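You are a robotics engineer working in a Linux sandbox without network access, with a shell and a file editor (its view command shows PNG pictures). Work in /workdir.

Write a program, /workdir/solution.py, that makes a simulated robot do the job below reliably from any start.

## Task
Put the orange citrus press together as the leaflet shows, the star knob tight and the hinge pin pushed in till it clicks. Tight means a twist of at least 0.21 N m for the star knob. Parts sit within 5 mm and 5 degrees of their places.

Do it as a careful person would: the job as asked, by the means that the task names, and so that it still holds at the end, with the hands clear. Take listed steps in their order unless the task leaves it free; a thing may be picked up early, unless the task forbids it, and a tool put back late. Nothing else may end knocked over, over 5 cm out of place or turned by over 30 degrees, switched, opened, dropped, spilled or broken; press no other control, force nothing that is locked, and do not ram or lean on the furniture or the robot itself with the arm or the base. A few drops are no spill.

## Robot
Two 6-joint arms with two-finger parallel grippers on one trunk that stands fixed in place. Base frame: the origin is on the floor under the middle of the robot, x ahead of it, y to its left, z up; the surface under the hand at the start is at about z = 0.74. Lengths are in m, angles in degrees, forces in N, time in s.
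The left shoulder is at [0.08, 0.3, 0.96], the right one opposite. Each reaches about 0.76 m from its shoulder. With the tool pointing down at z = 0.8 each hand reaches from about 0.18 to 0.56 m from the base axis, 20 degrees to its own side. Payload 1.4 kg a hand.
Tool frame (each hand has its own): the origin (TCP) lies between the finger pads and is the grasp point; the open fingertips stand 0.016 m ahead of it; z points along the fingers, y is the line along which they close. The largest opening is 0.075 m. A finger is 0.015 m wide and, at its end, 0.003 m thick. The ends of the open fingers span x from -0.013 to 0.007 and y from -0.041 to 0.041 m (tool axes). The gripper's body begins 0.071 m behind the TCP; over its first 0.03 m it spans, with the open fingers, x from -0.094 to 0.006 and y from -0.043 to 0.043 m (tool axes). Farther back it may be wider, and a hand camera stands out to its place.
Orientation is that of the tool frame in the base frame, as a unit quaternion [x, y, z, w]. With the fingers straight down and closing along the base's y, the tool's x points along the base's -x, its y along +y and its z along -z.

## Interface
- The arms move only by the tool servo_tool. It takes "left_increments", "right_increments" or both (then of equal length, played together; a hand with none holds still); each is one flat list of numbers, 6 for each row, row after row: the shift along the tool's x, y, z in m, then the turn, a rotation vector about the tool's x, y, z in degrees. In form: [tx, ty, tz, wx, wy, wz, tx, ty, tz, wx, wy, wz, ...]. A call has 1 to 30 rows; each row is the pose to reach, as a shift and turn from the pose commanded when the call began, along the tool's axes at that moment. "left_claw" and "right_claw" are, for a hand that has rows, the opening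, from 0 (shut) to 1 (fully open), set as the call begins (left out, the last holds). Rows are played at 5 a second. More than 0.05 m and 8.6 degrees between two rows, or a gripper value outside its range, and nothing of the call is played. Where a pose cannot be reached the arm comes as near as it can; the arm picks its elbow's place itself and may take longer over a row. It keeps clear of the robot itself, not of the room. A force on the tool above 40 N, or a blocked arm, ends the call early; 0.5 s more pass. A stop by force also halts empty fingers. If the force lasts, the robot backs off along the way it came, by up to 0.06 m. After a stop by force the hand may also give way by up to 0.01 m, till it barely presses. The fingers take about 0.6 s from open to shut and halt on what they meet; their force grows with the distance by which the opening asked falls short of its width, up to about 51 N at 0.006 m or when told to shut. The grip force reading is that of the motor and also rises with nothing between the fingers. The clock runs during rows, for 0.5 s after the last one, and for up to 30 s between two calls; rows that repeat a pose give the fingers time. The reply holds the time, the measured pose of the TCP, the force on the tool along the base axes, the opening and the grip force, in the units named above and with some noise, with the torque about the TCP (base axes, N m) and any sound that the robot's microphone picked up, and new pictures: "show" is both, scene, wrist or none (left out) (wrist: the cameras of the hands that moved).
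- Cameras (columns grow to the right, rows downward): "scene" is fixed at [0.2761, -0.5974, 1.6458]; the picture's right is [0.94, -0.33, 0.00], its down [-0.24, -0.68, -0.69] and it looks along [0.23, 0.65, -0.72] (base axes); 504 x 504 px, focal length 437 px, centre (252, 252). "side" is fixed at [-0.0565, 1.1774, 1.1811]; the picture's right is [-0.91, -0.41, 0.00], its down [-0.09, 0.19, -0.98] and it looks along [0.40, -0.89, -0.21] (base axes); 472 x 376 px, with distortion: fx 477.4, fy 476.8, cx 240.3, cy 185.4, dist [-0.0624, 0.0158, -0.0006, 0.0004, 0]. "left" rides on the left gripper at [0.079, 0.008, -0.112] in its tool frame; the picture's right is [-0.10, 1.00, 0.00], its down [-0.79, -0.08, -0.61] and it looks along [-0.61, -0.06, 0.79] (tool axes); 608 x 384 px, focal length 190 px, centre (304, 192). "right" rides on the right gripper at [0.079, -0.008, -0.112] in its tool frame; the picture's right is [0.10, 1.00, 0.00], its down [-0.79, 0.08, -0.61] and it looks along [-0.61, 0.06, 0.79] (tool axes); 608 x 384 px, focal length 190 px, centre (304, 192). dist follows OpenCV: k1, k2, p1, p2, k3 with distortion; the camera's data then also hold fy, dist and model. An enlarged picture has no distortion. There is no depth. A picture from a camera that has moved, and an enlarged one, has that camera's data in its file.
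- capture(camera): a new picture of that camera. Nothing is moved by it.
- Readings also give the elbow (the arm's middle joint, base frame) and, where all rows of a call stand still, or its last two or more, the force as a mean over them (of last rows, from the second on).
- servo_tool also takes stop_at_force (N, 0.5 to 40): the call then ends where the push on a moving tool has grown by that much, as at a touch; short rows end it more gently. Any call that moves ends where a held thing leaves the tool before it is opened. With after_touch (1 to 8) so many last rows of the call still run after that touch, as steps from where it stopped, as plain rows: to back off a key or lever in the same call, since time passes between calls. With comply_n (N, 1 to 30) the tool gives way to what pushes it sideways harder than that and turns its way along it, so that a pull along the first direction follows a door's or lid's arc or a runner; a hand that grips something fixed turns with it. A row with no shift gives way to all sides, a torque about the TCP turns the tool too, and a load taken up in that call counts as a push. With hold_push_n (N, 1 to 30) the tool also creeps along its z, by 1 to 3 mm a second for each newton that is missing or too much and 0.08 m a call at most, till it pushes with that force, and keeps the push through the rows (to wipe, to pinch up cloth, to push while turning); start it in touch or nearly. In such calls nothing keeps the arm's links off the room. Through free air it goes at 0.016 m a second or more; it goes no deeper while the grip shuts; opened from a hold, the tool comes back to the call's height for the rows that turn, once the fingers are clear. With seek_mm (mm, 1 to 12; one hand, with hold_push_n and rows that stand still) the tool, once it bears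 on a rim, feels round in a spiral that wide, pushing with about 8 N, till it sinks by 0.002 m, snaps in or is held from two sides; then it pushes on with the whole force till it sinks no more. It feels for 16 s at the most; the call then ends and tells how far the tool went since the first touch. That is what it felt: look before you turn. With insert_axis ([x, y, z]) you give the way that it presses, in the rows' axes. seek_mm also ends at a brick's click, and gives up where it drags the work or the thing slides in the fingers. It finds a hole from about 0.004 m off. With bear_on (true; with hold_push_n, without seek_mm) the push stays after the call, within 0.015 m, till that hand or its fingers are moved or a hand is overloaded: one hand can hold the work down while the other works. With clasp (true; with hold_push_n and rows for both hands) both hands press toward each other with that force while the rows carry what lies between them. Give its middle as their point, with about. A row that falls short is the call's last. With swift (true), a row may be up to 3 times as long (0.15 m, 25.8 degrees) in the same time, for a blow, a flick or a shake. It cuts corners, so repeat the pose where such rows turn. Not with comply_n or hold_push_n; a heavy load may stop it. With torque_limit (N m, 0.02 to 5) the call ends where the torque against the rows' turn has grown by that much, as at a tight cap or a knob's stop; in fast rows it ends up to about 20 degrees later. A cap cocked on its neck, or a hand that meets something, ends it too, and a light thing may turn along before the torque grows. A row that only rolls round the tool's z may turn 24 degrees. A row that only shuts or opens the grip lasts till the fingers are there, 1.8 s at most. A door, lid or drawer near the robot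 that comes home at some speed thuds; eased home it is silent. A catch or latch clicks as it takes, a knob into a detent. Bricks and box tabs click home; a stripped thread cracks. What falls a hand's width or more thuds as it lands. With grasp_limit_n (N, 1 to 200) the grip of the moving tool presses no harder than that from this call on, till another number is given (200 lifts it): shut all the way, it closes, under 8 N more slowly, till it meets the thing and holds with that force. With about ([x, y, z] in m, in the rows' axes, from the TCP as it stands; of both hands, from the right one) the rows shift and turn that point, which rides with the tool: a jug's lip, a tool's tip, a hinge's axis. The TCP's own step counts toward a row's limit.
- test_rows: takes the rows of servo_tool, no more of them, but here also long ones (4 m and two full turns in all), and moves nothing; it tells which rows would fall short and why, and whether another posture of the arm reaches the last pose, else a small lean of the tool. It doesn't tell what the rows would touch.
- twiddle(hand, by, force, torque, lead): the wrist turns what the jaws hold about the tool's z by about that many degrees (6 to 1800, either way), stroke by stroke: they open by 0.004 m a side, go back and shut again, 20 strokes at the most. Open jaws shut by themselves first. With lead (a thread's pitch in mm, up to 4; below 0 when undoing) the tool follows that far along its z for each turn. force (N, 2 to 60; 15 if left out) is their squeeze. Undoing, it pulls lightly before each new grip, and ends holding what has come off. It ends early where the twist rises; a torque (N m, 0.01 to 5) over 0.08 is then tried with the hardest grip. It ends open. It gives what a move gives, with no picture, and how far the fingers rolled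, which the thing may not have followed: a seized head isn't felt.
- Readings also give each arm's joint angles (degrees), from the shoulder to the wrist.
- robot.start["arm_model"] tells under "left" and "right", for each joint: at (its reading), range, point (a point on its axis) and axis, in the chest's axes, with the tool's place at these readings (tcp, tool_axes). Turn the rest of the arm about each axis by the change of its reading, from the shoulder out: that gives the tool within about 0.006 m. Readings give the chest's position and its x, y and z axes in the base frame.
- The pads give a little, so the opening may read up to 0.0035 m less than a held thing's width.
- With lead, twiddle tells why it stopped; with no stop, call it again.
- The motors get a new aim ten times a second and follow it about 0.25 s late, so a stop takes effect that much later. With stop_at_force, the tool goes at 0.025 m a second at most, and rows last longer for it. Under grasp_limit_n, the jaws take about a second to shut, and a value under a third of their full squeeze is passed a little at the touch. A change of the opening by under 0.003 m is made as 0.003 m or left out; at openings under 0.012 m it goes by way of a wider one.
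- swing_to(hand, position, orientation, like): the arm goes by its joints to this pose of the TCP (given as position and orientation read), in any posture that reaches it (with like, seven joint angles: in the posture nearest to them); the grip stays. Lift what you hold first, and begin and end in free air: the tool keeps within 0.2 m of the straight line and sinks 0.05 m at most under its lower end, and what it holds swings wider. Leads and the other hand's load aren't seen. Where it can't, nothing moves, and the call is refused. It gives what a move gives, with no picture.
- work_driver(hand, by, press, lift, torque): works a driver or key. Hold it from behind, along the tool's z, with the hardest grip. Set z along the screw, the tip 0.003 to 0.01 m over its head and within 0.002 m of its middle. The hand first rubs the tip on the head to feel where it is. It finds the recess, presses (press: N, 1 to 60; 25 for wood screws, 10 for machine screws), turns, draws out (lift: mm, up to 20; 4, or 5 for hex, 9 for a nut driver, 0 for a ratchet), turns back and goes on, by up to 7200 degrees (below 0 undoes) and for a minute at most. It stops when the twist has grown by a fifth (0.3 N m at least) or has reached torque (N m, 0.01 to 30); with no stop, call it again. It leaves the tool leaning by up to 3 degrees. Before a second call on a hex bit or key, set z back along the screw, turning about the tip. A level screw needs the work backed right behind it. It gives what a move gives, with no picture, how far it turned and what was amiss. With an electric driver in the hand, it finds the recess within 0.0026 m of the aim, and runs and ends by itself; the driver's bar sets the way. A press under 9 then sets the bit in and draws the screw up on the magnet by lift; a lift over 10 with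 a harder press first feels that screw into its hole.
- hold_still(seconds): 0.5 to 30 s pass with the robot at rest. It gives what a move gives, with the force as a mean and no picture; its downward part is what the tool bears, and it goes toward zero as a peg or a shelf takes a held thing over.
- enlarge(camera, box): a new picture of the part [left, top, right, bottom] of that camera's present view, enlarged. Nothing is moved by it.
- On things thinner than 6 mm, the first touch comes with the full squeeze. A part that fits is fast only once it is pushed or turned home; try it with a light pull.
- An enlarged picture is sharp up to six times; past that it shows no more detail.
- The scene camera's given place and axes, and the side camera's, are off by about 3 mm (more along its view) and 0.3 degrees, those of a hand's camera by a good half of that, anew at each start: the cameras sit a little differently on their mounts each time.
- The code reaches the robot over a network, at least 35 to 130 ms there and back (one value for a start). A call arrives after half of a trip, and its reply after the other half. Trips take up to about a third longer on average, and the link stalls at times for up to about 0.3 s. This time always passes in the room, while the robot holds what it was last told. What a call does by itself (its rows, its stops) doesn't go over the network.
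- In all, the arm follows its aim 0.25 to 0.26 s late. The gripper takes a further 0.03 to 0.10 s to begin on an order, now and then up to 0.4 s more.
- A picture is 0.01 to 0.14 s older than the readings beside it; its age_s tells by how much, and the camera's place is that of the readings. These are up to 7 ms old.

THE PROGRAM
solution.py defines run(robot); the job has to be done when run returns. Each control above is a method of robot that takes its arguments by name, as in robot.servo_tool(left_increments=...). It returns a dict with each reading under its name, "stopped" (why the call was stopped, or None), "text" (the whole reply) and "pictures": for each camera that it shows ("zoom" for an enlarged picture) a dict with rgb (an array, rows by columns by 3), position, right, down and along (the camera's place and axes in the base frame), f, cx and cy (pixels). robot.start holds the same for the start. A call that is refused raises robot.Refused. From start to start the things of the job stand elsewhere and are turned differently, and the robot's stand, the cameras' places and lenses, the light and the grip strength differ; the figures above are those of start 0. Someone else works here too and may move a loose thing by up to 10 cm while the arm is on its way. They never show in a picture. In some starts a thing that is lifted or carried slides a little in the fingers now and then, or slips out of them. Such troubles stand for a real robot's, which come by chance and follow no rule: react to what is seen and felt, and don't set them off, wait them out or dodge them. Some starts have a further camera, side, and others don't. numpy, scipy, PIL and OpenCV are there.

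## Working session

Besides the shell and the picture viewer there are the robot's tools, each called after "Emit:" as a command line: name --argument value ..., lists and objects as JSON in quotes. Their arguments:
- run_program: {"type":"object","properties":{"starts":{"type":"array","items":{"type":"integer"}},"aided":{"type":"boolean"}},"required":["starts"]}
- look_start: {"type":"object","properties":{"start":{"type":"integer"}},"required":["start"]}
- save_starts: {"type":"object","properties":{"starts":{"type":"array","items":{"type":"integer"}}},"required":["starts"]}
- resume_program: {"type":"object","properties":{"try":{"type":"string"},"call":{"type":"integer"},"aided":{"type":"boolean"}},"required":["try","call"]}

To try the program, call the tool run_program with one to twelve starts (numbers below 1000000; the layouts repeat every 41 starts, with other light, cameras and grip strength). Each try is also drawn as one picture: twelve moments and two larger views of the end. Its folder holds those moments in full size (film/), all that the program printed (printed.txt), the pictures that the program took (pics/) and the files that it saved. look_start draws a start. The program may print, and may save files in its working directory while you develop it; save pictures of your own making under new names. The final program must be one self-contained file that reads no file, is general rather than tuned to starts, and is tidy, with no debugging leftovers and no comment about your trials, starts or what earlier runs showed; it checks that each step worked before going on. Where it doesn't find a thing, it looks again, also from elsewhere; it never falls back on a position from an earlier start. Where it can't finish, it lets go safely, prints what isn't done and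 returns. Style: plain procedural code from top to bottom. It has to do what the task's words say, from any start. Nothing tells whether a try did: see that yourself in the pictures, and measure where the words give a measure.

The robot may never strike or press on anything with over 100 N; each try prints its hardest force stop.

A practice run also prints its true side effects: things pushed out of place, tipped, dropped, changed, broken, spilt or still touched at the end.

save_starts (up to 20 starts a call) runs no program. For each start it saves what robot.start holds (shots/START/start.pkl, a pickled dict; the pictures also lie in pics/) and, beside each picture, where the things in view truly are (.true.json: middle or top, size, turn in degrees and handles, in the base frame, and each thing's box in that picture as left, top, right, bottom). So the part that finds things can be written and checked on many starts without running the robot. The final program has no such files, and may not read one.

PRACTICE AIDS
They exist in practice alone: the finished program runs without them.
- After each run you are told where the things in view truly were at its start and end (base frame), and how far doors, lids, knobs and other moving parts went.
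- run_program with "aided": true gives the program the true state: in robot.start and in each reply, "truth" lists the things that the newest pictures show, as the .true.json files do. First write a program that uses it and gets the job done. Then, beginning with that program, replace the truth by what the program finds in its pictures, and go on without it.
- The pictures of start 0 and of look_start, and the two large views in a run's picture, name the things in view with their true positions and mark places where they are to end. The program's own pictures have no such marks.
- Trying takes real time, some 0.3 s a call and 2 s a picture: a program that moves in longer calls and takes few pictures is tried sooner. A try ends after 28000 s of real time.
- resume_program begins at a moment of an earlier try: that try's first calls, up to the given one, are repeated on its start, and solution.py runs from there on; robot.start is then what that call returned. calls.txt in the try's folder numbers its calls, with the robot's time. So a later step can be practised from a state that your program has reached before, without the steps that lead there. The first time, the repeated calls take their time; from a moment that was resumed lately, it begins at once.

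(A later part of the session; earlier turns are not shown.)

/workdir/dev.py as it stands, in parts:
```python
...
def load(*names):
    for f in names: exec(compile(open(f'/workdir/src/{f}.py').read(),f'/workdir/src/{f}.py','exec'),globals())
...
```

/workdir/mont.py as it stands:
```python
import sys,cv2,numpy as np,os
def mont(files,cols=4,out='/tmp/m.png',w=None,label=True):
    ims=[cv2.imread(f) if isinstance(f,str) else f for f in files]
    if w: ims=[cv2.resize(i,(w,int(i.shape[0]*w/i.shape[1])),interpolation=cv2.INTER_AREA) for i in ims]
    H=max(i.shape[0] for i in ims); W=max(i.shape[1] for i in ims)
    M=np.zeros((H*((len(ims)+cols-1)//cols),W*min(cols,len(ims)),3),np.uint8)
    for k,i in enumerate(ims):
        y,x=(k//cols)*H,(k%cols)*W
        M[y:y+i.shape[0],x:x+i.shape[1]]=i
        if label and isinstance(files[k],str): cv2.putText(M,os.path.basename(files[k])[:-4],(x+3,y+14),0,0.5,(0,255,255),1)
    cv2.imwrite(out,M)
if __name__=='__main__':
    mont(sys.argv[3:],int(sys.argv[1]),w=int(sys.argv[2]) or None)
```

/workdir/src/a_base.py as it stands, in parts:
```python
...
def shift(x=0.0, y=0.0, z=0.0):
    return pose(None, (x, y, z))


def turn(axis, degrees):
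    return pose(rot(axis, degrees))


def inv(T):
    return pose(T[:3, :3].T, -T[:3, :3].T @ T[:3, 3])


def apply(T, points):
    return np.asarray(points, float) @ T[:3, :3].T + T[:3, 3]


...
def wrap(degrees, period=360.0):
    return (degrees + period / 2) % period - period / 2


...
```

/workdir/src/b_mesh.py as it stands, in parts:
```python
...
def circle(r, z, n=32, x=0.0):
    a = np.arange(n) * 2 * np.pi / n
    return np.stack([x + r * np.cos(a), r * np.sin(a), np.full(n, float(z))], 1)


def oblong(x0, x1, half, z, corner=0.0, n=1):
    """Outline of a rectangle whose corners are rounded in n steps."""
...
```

Emit:
run_program --starts '[1,6,8]' --aided true

```text
start 1: the program ran to its end; ended at 34 s after 22 calls; force stops 0; side effects: none; picture: runs/010_start1/film.png
truly, at the start (base frame, m): citrus press stand middle [0.426, 0.183, 0.85], turned -7.0 degrees; ring arm middle [0.445, -0.019, 0.767], turned -90.0 degrees; juice funnel middle [0.602, -0.222, 0.774], turned 7.0 degrees; reamer cone middle [0.354, -0.225, 0.769], turned 3.0 degrees; fork head middle [0.35, 0.043, 0.767], turned -90.0 degrees; press lever middle [0.59, 0.053, 0.786], turned -83.0 degrees; star knob middle [0.348, -0.13, 0.76], turned -90.0 degrees; hinge pin middle [0.345, -0.045, 0.759], turned -90.0 degrees; parts board middle [0.46, -0.09, 0.744], turned -90.0 degrees; dried pineapple packet middle [0.35, 0.355, 0.753], turned -82.0 degrees; vent cap middle [0.47, -0.325, 0.75], turned -90.0 degrees; candied ginger tin middle [0.46, 0.358, 0.753], turned -105.0 degrees; filler cap middle [0.33, 0.44, 0.749], turned -90.0 degrees; berry bar middle [0.565, 0.35, 0.75], turned -96.0 degrees; chard marker middle [0.415, 0.475, 0.775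], turned -90.0 degrees; drying tray middle [0.372, -0.49, 0.756], turned -90.0 degrees
truly, at the end (base frame, m): citrus press stand middle [0.363, 0.183, 0.85], turned 0.0 degrees; ring arm middle [0.428, -0.099, 0.767], turned -89.0 degrees; juice funnel middle [0.602, -0.222, 0.774], turned 7.0 degrees; reamer cone middle [0.354, -0.225, 0.769], turned 3.0 degrees; fork head middle [0.35, 0.043, 0.767], turned -90.0 degrees; press lever middle [0.59, 0.053, 0.786], turned -83.0 degrees; star knob middle [0.348, -0.13, 0.76], turned -90.0 degrees; hinge pin middle [0.345, -0.045, 0.759], turned -90.0 degrees; parts board middle [0.46, -0.09, 0.744], turned -90.0 degrees; vent cap middle [0.47, -0.325, 0.75], turned -90.0 degrees; candied ginger tin middle [0.46, 0.358, 0.753], turned -105.0 degrees; dried pineapple packet middle [0.35, 0.355, 0.753], turned -82.0 degrees; berry bar middle [0.565, 0.35, 0.75], turned -96.0 degrees; leaflet middle [0.786, 0.257, 0.873], turned -94.0 degrees; filler cap middle [0.33, 0.44, 0.749], turned -90.0 degrees
.py", line 1331, in install
    take(hand, name, grasp)
    ~~~~^^^^^^^^^^^^^^^^^^^
  File "solution.py", line 1406, in g
    r = f(*a, **k)
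  File "solution.py", line 1220, in take
    raise Trouble('the ' + TITLE[name] + ' is not where it was')
<run_path>.Trouble: the ring arm is not where it was

start 6: the program ran to its end; ended at 142 s after 72 calls; force stops 0; side effects: none; picture: runs/010_start6/film.png
truly, at the start (base frame, m): citrus press stand middle [0.455, 0.22, 0.85], turned -174.0 degrees; ring arm middle [0.433, 0.025, 0.767], turned -91.0 degrees; juice funnel middle [0.57, -0.179, 0.774], turned 178.0 degrees; reamer cone middle [0.446, -0.179, 0.769], turned -66.0 degrees; fork head middle [0.339, 0.088, 0.767], turned -91.0 degrees; press lever middle [0.548, 0.007, 0.786], turned -91.0 degrees; star knob middle [0.322, -0.136, 0.76], turned -107.0 degrees; hinge pin middle [0.333, 0.0, 0.759], turned -91.0 degrees; parts board middle [0.447, -0.047, 0.744], turned -91.0 degrees; dried pineapple packet middle [0.35, 0.405, 0.753], turned -82.0 degrees; vent cap middle [0.47, -0.275, 0.75], turned -90.0 degrees; candied ginger tin middle [0.46, 0.408, 0.753], turned -105.0 degrees; filler cap middle [0.33, 0.49, 0.749], turned -90.0 degrees; berry bar middle [0.565, 0.4, 0.75], turned -96.0 degrees; chard marker middle [0.415, 0.525, 0.775], turned -90.0 degrees
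truly, at the end (base frame, m): citrus press stand middle [0.352, 0.227, 0.85], turned 1.0 degrees; ring arm middle [0.352, 0.227, 0.87], turned 1.0 degrees; juice funnel middle [0.379, 0.234, 0.865], turned -130.0 degrees; reamer cone middle [0.446, -0.179, 0.769], turned -66.0 degrees; fork head middle [0.339, 0.088, 0.767], turned -91.0 degrees; press lever middle [0.548, 0.007, 0.786], turned -91.0 degrees; star knob middle [0.322, -0.136, 0.76], turned -107.0 degrees; hinge pin middle [0.333, 0.0, 0.759], turned -91.0 degrees; parts board middle [0.447, -0.047, 0.744], turned -91.0 degrees; vent cap middle [0.47, -0.275, 0.75], turned -90.0 degrees; drying tray middle [0.372, -0.44, 0.756], turned -90.0 degrees; drying tray middle [0.567, -0.44, 0.756], turned -90.0 degrees; leaflet middle [0.803, -0.198, 0.873], turned -87.0 degrees
ring short by [ 0.1 -0.2  1. ]
funnel short by [ 1.4 -0.4  7.7]
", line 1331, in install
    take(hand, name, grasp)
    ~~~~^^^^^^^^^^^^^^^^^^^
  File "solution.py", line 1406, in g
    r = f(*a, **k)
  File "solution.py", line 1220, in take
    raise Trouble('the ' + TITLE[name] + ' is not where it was')
<run_path>.Trouble: the reamer cone is not where it was

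start 8: the program ran to its end; ended at 37 s after 21 calls; force stops 0; side effects: none; picture: runs/010_start8/film.png
truly, at the start (base frame, m): citrus press stand middle [0.451, 0.283, 0.85], turned -1.0 degrees; ring arm middle [0.44, 0.05, 0.767], turned -104.0 degrees; juice funnel middle [0.497, -0.16, 0.774], turned -104.0 degrees; reamer cone middle [0.388, -0.103, 0.769], turned -104.0 degrees; fork head middle [0.362, 0.132, 0.767], turned -104.0 degrees; press lever middle [0.548, 0.008, 0.786], turned -104.0 degrees; star knob middle [0.316, -0.003, 0.76], turned 69.0 degrees; hinge pin middle [0.337, 0.048, 0.759], turned -104.0 degrees; dried pineapple packet middle [0.3, 0.405, 0.753], turned -82.0 degrees; parts board middle [0.438, -0.023, 0.744], turned -104.0 degrees; candied ginger tin middle [0.41, 0.408, 0.753], turned -105.0 degrees; filler cap middle [0.28, 0.49, 0.749], turned -90.0 degrees; chard marker middle [0.365, 0.525, 0.775], turned -90.0 degrees; vent cap middle [0.42, -0.275, 0.75], turned -90.0 degrees; berry bar middle [0.515, 0.4, 0.75], turned -96.0 degrees; kale marker middle [0.415, 0.525, 0.775], turned -90.0 degrees
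truly, at the end (base frame, m): citrus press stand middle [0.367, 0.289, 0.85], turned 1.0 degrees; ring arm middle [0.483, 0.017, 0.767], turned -105.0 degrees; juice funnel middle [0.497, -0.16, 0.774], turned -104.0 degrees; reamer cone middle [0.388, -0.103, 0.769], turned -104.0 degrees; fork head middle [0.362, 0.132, 0.767], turned -104.0 degrees; press lever middle [0.548, 0.008, 0.786], turned -104.0 degrees; star knob middle [0.316, -0.003, 0.76], turned 69.0 degrees; hinge pin middle [0.337, 0.048, 0.759], turned -104.0 degrees; parts board middle [0.438, -0.023, 0.744], turned -104.0 degrees; berry bar middle [0.515, 0.4, 0.75], turned -96.0 degrees; candied ginger tin middle [0.41, 0.408, 0.753], turned -105.0 degrees; dried pineapple packet middle [0.3, 0.405, 0.753], turned -82.0 degrees; vent cap middle [0.42, -0.275, 0.75], turned -90.0 degrees; leaflet middle [0.771, 0.337, 0.873], turned -89.0 degrees; lamp post middle [0.531, 0.498, 0.835], turned -90.0 degrees; leaflet middle [0.759, -0.211, 0.873], turned -96.0 degrees
.py", line 1331, in install
    take(hand, name, grasp)
    ~~~~^^^^^^^^^^^^^^^^^^^
  File "solution.py", line 1406, in g
    r = f(*a, **k)
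  File "solution.py", line 1220, in take
    raise Trouble('the ' + TITLE[name] + ' is not where it was')
<run_path>.Trouble: the ring arm is not where it was
```

```bash
cd /workdir; cat runs/010_start6/log.txt | grep -v Traceback | cut -c1-170 | head -125; cat > sheet.py <<'E'
import sys,glob
from mont import mont
d=sys.argv[1]; ns=[]
for a in sys.argv[2:]:
    if '-' in a: x,y=map(int,a.split('-')); ns+=range(x,y+1)
    else: ns.append(int(a))
import os
fs=[f for f in (f'runs/{d}/m{n:03d}.jpg' for n in ns) if os.path.exists(f)]
c=2 if len(fs)<=4 else 3 if len(fs)<=9 else 4
mont(fs,c,w={2:608,3:480,4:400}[c])
E
python3 sheet.py 010_start6 1-20
```

```text
  #1 servo l n3  t1 off [-0.1 -0.2 -0.7] 0.2deg F[-2.9, 1.9, -1.7] w74.9 
  #2 servo r n3  t2 off [ 0.4 -0.1  0.1] 0.3deg F[-2.9, -1.5, -2.0] w74.9 
move_stand() #2
choose_stand_carry() #2
   cpu 0.1s cost 1.6
take(left stand lean20 w20) #2
park(right) #2
  #3 servo r n25  t8 off [0.6  1.14 0.74] 0.2deg F[-0.6, -2.1, 0.5] w74.9 
  #4 servo l n15 w=40  t12 off [-0.49  1.75  1.68] 0.4deg F[-4.5, 0.6, -1.8] w39.9 
   EXTRA 1.95 times; it has an f, cx and cy of its own 
  m001 #5 left  stand ok=1 score 0.76 moved [ 1.28  4.67 -1.41] [ 0.97 -1.18 -1.69] | err [4.72 2.08 0.05] yaw -1.8 | 0.3s
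  #6 servo l n2  t14 off [-0.29 -0.35 -1.06] 0.2deg F[-7.5, 1.5, -1.6] w39.9 
   EXTRA 1.92 times; it has an f, cx and cy of its own 
  m002 #7 left  stand ok=1 score 0.74 moved [-0.58 -0.5  -0.17] [ 0.05 -0.    0.08] | err [4.92 2.77 0.06] yaw -1.6 | 0.3s
  #8 servo l n5 {'stop_at_force': 20} t16 off [-1.78  0.06 -2.99] 0.9deg F[5.3, -1.4, 0.1] w39.9 
  #9 servo l n1  t17 off [-0.38 -0.68 -0.04] 0.5deg F[6.0, -0.9, 0.5] w39.9 
  #10 servo l n3 w=0  t18 off [-0.4 -0.2  0.5] 0.1deg F[-1.5, -0.3, -0.1] w19.8 
  #11 servo l n6  t20 off [ 11.09   4.38 -11.8 ] 2.2deg F[-8.2, 0.4, -26.6] w20.1 
  #12 servo l n4  t22 off [ 2.82  1.49 -4.09] 1.3deg F[4.7, 0.1, -24.4] w20.1 
  #13 servo l n2  t23 off [0.33 1.1  0.41] 0.6deg F[11.6, -0.7, -19.7] w20.1 
   EXTRA 1.52 times; it has an f, cx and cy of its own 
  m003 #14 left  stand ok=1 score 0.75 moved [-1.63  0.41 -0.18] [0.22 0.63 0.52] | err [0.41 0.48 4.81] yaw -1.0 | 0.5s
  #15 servo l n30  t30 off [-26.52  -1.44   7.56] 5.9deg F[7.0, 0.5, -20.4] w20.1 
  #16 servo l n23  t36 off [-3.61 -9.49  2.31] 3.6deg F[-4.0, 1.8, -25.2] w20.1 
   EXTRA 1.53 times; it has an f, cx and cy of its own 
  m004 #17 left  stand ok=1 score 0.77 moved [-2.08  6.59 -1.42] [1.72 0.78 0.51] | err [ 3.65 -0.5  -1.03] yaw -0.9 | 0.3s
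  #18 servo l n4  t38 off [-2.9  -1.77 -0.5 ] 1.4deg F[5.1, -3.1, -20.5] w20.1 
  #19 servo l n2  t39 off [-1.5  -0.47 -0.5 ] 0.7deg F[1.2, -2.5, -23.5] w20.1 
  #20 servo l n6  t40 off [-1.06  0.31  3.2 ] 0.3deg F[0.3, -2.2, -14.0] w20.1 
  #21 servo l n3 w=40  t42 off [9.5 1.3 3.2] 2.8deg F[-2.6, -0.6, -3.3] w39.5 
  #22 servo l n5  t44 off [13.49 -0.74  2.22] 4.3deg F[0.5, -0.5, -1.5] w39.1 
   EXTRA 1.97 times; it has an f, cx and cy of its own 
  m005 #23 left  stand ok=1 score 0.75 moved [-7.04  0.88 -0.62] [ 0.2   1.32 -0.76] | err [ 6.36  2.14 -0.05] yaw -0.6 | 0.2s
choose_carry(ring) #23
   cpu 0.2s cost 2.4
take(left ring lean4 w14) #23
park(right) #23
  #24 servo l n30 w=34  t52 off [-1.18  5.    0.33] 1.3deg F[-3.7, 1.6, -0.3] w33.1 
  #25 servo l n2 w=34  t53 off [ 1.85 -2.21  0.36] 0.6deg F[1.8, -0.9, 0.8] w33.1 
   EXTRA 2.52 times; it has an f, cx and cy of its own 
  m006 #26 left  ring ok=1 score 0.81 moved [2.04 4.56 0.04] [ 0.09 -0.18 -0.26] | err [ 3.06 -1.57  0.3 ] yaw -0.2 | 0.2s
  #27 servo l n6 {'stop_at_force': 20} t56 off [-0.81  1.08  0.34] 0.4deg F[-1.0, 1.4, 0.7] w33.1 
  #28 servo l n1  t57 off [ 1.23 -0.91 -0.17] 0.1deg F[-4.8, 2.9, 0.9] w33.1 
  #29 servo l n1  t58 off [-1.96  1.58 -2.37] 0.6deg F[4.3, -3.1, -0.9] w33.1 
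  #30 servo l n3 w=0  t59 off [ 0.1 -0.1 -0.2] 0.3deg F[4.0, -3.0, -0.5] w13.7 
lift(left ring lean4 w14) #30
  #31 servo l n5  t61 off [ 0.49  0.18 -2.21] 0.1deg F[0.2, 0.0, -3.5] w13.7 
   EXTRA 2.26 times; it has an f, cx and cy of its own 
  m007 #32 left  ring ok=1 score 0.84 moved [ 0.62 -1.76  1.01] [ 0.08 -0.39  0.71] | err [ 4.56 -0.91  1.52] yaw -0.5 | 0.2s
fit(left ring lean4 w14) #32
line_up(left ring . .) #32
  #33 servo l n20  t66 off [-0.54  0.39  1.88] 0.2deg F[1.6, -0.5, 0.4] w13.7 
   EXTRA 1.86 times; it has an f, cx and cy of its own 
  m008 #34 left  ring ok=1 score 0.83 moved [ 0.1  -0.11 -0.22] [-0.1  -0.09  0.06] | err [ 5.9  -0.28  0.14] yaw 0.4 | 0.2s
  m009 #34 left  stand ok=1 score 0.74 moved [-2.58 -3.79  0.93] [-0.35  0.34  0.25] | err [ 4.46  0.83 -0.09] yaw -0.6 | 0.1s
  #35 servo l n2  t67 off [-1.47  0.82  0.97] 0.2deg F[2.1, 0.5, -0.3] w13.7 
  #36 servo l n1  t68 off [-0.28  0.51 -0.32] 0.2deg F[-1.1, 1.6, -1.2] w13.7 
   EXTRA 1.88 times; it has an f, cx and cy of its own 
  m010 #37 left  ring ok=1 score 0.82 moved [ 0.1  -0.09 -0.11] [-0.12  0.07 -0.  ] | err [ 5.51 -0.93 -1.57] yaw -0.7 | 0.2s
  m011 #37 left  stand ok=1 score 0.73 moved [-0.18 -0.72  0.11] [-0.05  0.1  -0.03] | err [ 4.55  0.54 -0.1 ] yaw -0.6 | 0.0s
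  #38 servo l n1  t70 off [-0.42  0.19 -0.82] 0.2deg F[-2.6, 1.3, -3.1] w13.7 
  #39 servo l n1  t70 off [ 0.78 -0.01 -0.52] 0.1deg F[-2.7, 1.7, -2.5] w13.7 
  #40 servo l n1  t71 off [ 0.58 -0.21 -0.32] 0.1deg F[1.4, 0.7, -1.5] w13.7 
  #41 servo l n24 {'stop_at_force': 15} t77 off [0.08 0.   0.94] 0.3deg F[0.5, -0.4, 0.6] w13.7 
let_go(left ring lean4 w14) #41
  #42 servo l n3 w=26  t78 off [-0.4 -0.3 -0.3] 0.2deg F[1.4, 0.5, -0.4] w25.5 
  #43 servo l n6  t80 off [ 1.09 -1.25 -1.38] 0.3deg F[0.3, 0.1, -1.2] w25.5 
   EXTRA 2.54 times; it has an f, cx and cy of its own 
  m012 #44 left  ring ok=1 score 0.73 moved [-0.18 -1.04 -0.24] [-0.08  0.77 -0.4 ] | err [ 5.66 -0.52 -0.99] yaw -1.1 | 0.2s
choose_carry(funnel) #44
   cpu 0.3s cost 2.2
take(right funnel lean50 w5) #44
park(left) #44
  #45 servo l n21  t86 off [-3.17 -1.29  2.62] 0.7deg F[1.6, -1.0, -2.7] w25.5 
  #46 servo r n29 w=25  t92 off [-1.19  0.52  1.13] 0.3deg F[-0.3, -0.1, 1.9] w24.7 
   EXTRA 3.97 times; it has an f, cx and cy of its own 
  m013 #47 right funnel ok=1 score 0.62 moved [-1.87 -3.2  -3.12] [-1.19  0.96  3.26] | err [ 0.32  0.05 -0.01] yaw -0.0 | 0.5s
  #48 servo r n3  t94 off [ 0.46 -0.76  0.26] 0.9deg F[-2.6, -1.2, 0.6] w24.7 
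   EXTRA 3.95 times; it has an f, cx and cy of its own 
  m014 #49 right funnel ok=1 score 0.61 moved [ 0.1  -0.39 -0.05] [-0.02 -0.01 -0.28] | err [-0.94 -0.13 -0.18] yaw 0.0 | 0.5s
  #50 servo r n6 {'stop_at_force': 20} t97 off [-0.34  0.09 -1.18] 0.2deg F[-4.4, -0.9, 1.1] w24.7 
  #51 servo r n1  t98 off [-0.44 -0.52  0.07] 0.2deg F[-3.7, -0.1, 1.1] w24.7 
  #52 servo r n3 w=0  t99 off [-0.3  0.  -0.2] 0.2deg F[-0.6, 0.1, 2.1] w2.7 
lift(right funnel lean50 w5) #52
  #53 servo r n5  t101 off [-1.46 -0.83 -4.52] 0.6deg F[1.6, 1.1, -2.3] w2.7 
   EXTRA 3.28 times; it has an f, cx and cy of its own 
  m015 #54 right funnel ok=1 score 0.68 moved [-2.96  0.38  0.69] [ 1.38 -0.01 -0.31] | err [ 0.71 -0.3   1.56] yaw 0.0 | 0.4s
fit(right funnel lean50 w5) #54
line_up(right funnel . .) #54
  #55 servo r n21  t107 off [-2.34 -0.05  0.76] 0.3deg F[-2.1, -2.9, -0.2] w2.7 
   EXTRA 1.89 times; it has an f, cx and cy of its own 
  m016 #56 right funnel ok=1 score 0.73 moved [-0.95  0.    0.3 ] [0.1  0.26 0.1 ] | err [ 0.22 -0.59  7.46] yaw -0.0 | 0.2s
  m017 #56 right stand ok=1 score 0.73 moved [-3.89 -8.1   5.48] [-1.96 -0.77  5.73] | err [6.18 4.88 0.02] yaw 1.3 | 0.1s
  m018 #56 right ring ok=0 score 0.50 moved [0. 0. 0.] [0. 0. 0.] | err [ 7.25  3.81 -0.85] yaw 0.7 | 0.1s
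  #57 servo r n5  t109 off [ 1.26 -2.18 -2.15] 0.5deg F[-1.3, -3.2, -1.5] w2.7 
  #58 servo r n1  t110 off [0.38 0.44 0.69] 0.3deg F[2.9, 4.3, -0.1] w2.7 
  #59 servo r n1  t111 off [-0.41  0.64 -0.21] 0.3deg F[-2.8, -5.7, -2.9] w2.7 
   EXTRA 1.95 times; it has an f, cx and cy of its own 
  m019 #60 right funnel ok=1 score 0.75 moved [-0.5  -0.02  0.1 ] [ 0.09  0.01 -0.01] | err [ 5.82 -1.04  0.73] yaw 0.0 | 0.2s
  m020 #60 right stand ok=0 score 0.44 moved [0. 0. 0.] [0. 0. 0.] | err [6.19 4.89 0.02] yaw 1.3 | 0.0s
  m021 #60 right ring ok=0 score 0.48 moved [0. 0. 0.] [0. 0. 0.] | err [ 7.26  3.83 -0.85] yaw 0.7 | 0.1s
  #61 servo r n1  t112 off [ 0.13 -1.79 -2.58] 0.5deg F[2.4, 4.7, -0.4] w2.7 
  #62 servo r n1  t113 off [-0.27 -0.68 -2.37] 0.5deg F[3.0, 4.2, -1.1] w2.7 
  #63 servo r n1  t114 off [ 1.24 -0.18  2.03] 0.3deg F[3.2, 6.6, -0.7] w2.7 
  #64 servo r n11 {'stop_at_force': 15} t117 off [0.79 0.28 7.65] 0.7deg F[-1.6, -3.2, 4.8] w2.7 
let_go(right funnel lean50 w5) #64
  #65 servo r n3 w=15  t119 off [ 0.9 -0.2  1.3] 0.2deg F[-0.2, -0.6, 0.9] w14.8 
  #66 servo r n6  t121 off [-1.1   0.84 -7.76] 0.7deg F[4.4, 6.6, -0.1] w14.8 
   EXTRA 3.80 times; it has an f, cx and cy of its own 
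  m022 #67 right funnel ok=0 score 0.39 moved [0. 0. 0.] [0. 0. 0.] | err [ 6.32 -1.02 -9.  ] yaw -0.0 | 0.5s
choose_carry(cone) #67
   cpu 0.2s cost 2.2
take(left cone lean45 w49) #67
park(right) #67
  #68 servo r n30  t129 off [-3.2   0.62 -6.52] 0.6deg F[2.1, -2.8, 1.0] w14.8 
  #69 servo r n11  t132 off [ 0.47 -0.81  1.81] 0.5deg F[-2.8, -1.9, 0.9] w14.8 
  #70 servo l n30 w=69  t139 off [-2.5  -4.42  0.4 ] 0.6deg F[1.3, 0.0, 0.8] w69.2 
  #71 servo l n11 w=69  t142 off [ 3.11  0.62 -0.57] 0.7deg F[-4.5, 5.1, 2.1] w69.2 
   EXTRA 3.90 times; it has an f, cx and cy of its own 
  m023 #72 left  cone ok=0 score 0.32 moved [0. 0. 0.] [0. 0. 0.] | err [0.   0.   0.85] yaw -0.0 | 0.6s
  File "solution.py", line 1431, in run
    install(n)
    ~~~~~~~^^^
  File "solution.py", line 1331, in install
    take(hand, name, grasp)
```

View /tmp/m.png

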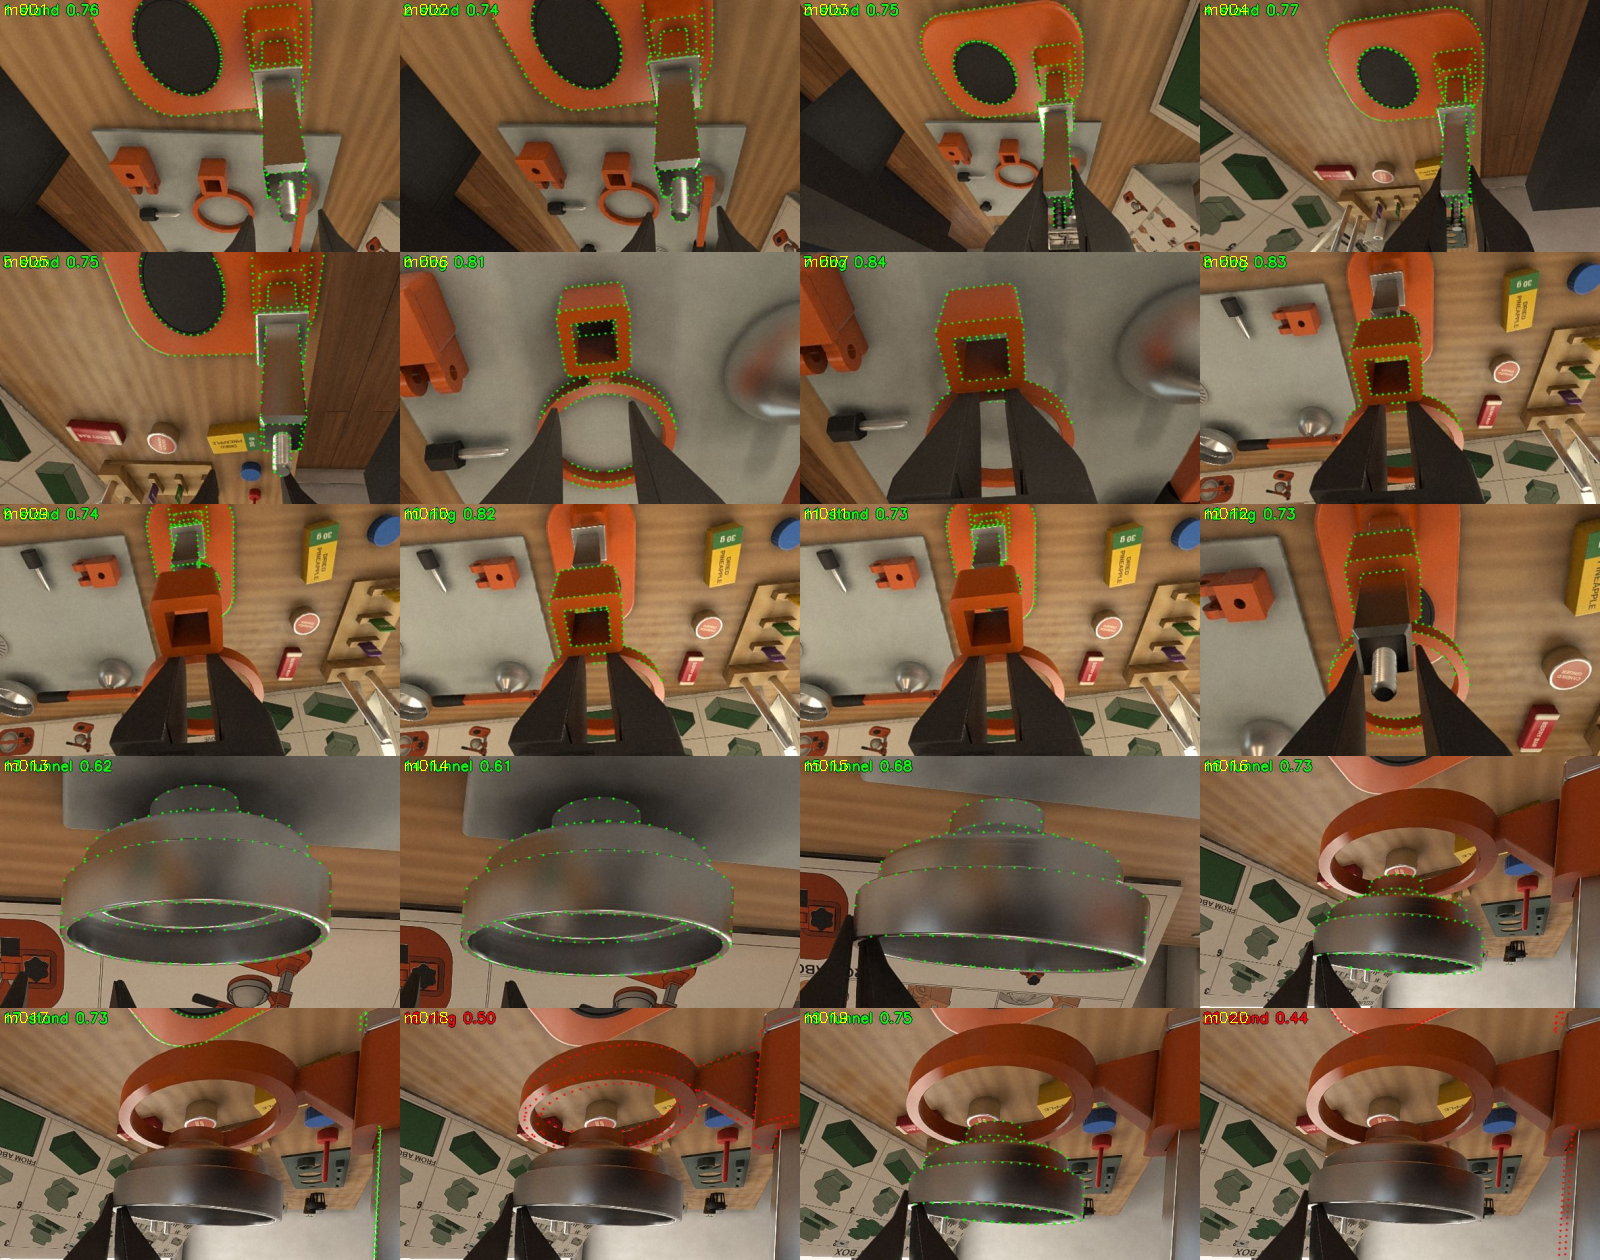

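```bash
cd /workdir; python3 sheet.py 010_start6 22-23; python3 - <<'E'
from dev import *
Tr=pickle.load(open('truth.pkl','rb'))
out=[]
for s in range(40):
    t=Tr[s]; b=t.get('parts board')
    if not b: continue
    B=shift(*b['centre'])@turn('z',wrap(b['yaw'],90))
    pts=[]
    for n in ('dried pineapple packet','candied ginger tin','berry bar'):
        if n in t:
            c=t[n]; 
            o=circle(22,0)/1000 if 'tin' in n else oblong(-c['size'][0]*500,c['size'][0]*500,c['size'][1]*500,0)/1000
            pts.append(apply(shift(*c['centre'])@turn('z',c['yaw']),o))
    y=[round(1000*(apply(inv(B),p)[:,1].min()-.18)) for p in pts]
    st=apply(inv(B),t['citrus press stand']['centre'])
    out.append(f"{s}:{y} st{round(1000*(st[1]-.18))},{round(1000*st[0])}")
print('  '.join(out))
E
```

```text
1:[242, 246, 241] st93,-34  2:[214, 221, 218] st108,-28  3:[242, 246] st119,-48  4:[244, 246] st120,66  5:[246, 252, 250] st127,23  6:[247, 253, 251] st87,3  7:[233, 245, 248] st125,2  8:[171, 209, 229] st120,-61  9:[229, 228, 218] st106,-12  10:[246, 238, 220] st149,50  11:[246, 240] st119,31  12:[238, 247] st116,-47  13:[220, 232, 234] st112,17  14:[242, 248, 246] st129,-49  16:[242, 249, 246] st127,12  17:[225, 224, 214] st99,77  18:[255, 257, 249] st132,17  19:[254, 251] st127,-10  20:[224, 243] st126,-74  21:[211, 210, 200] st110,37  22:[222, 226, 221] st117,28  23:[234, 240, 238] st121,42  24:[259, 258, 248] st137,-30  25:[251, 253, 246] st131,75  26:[259, 258] st145,-1  27:[231, 247] st119,-33  28:[243, 242] st132,45  29:[242, 246] st119,-46  30:[248, 252, 247] st126,-55  31:[235, 231] st135,-12  33:[217, 216] st84,8  34:[233, 235] st116,-39  35:[259, 258, 248] st158,31  36:[240] st129,-23  37:[241, 232] st115,-7  38:[230, 229, 219] st107,-65
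```

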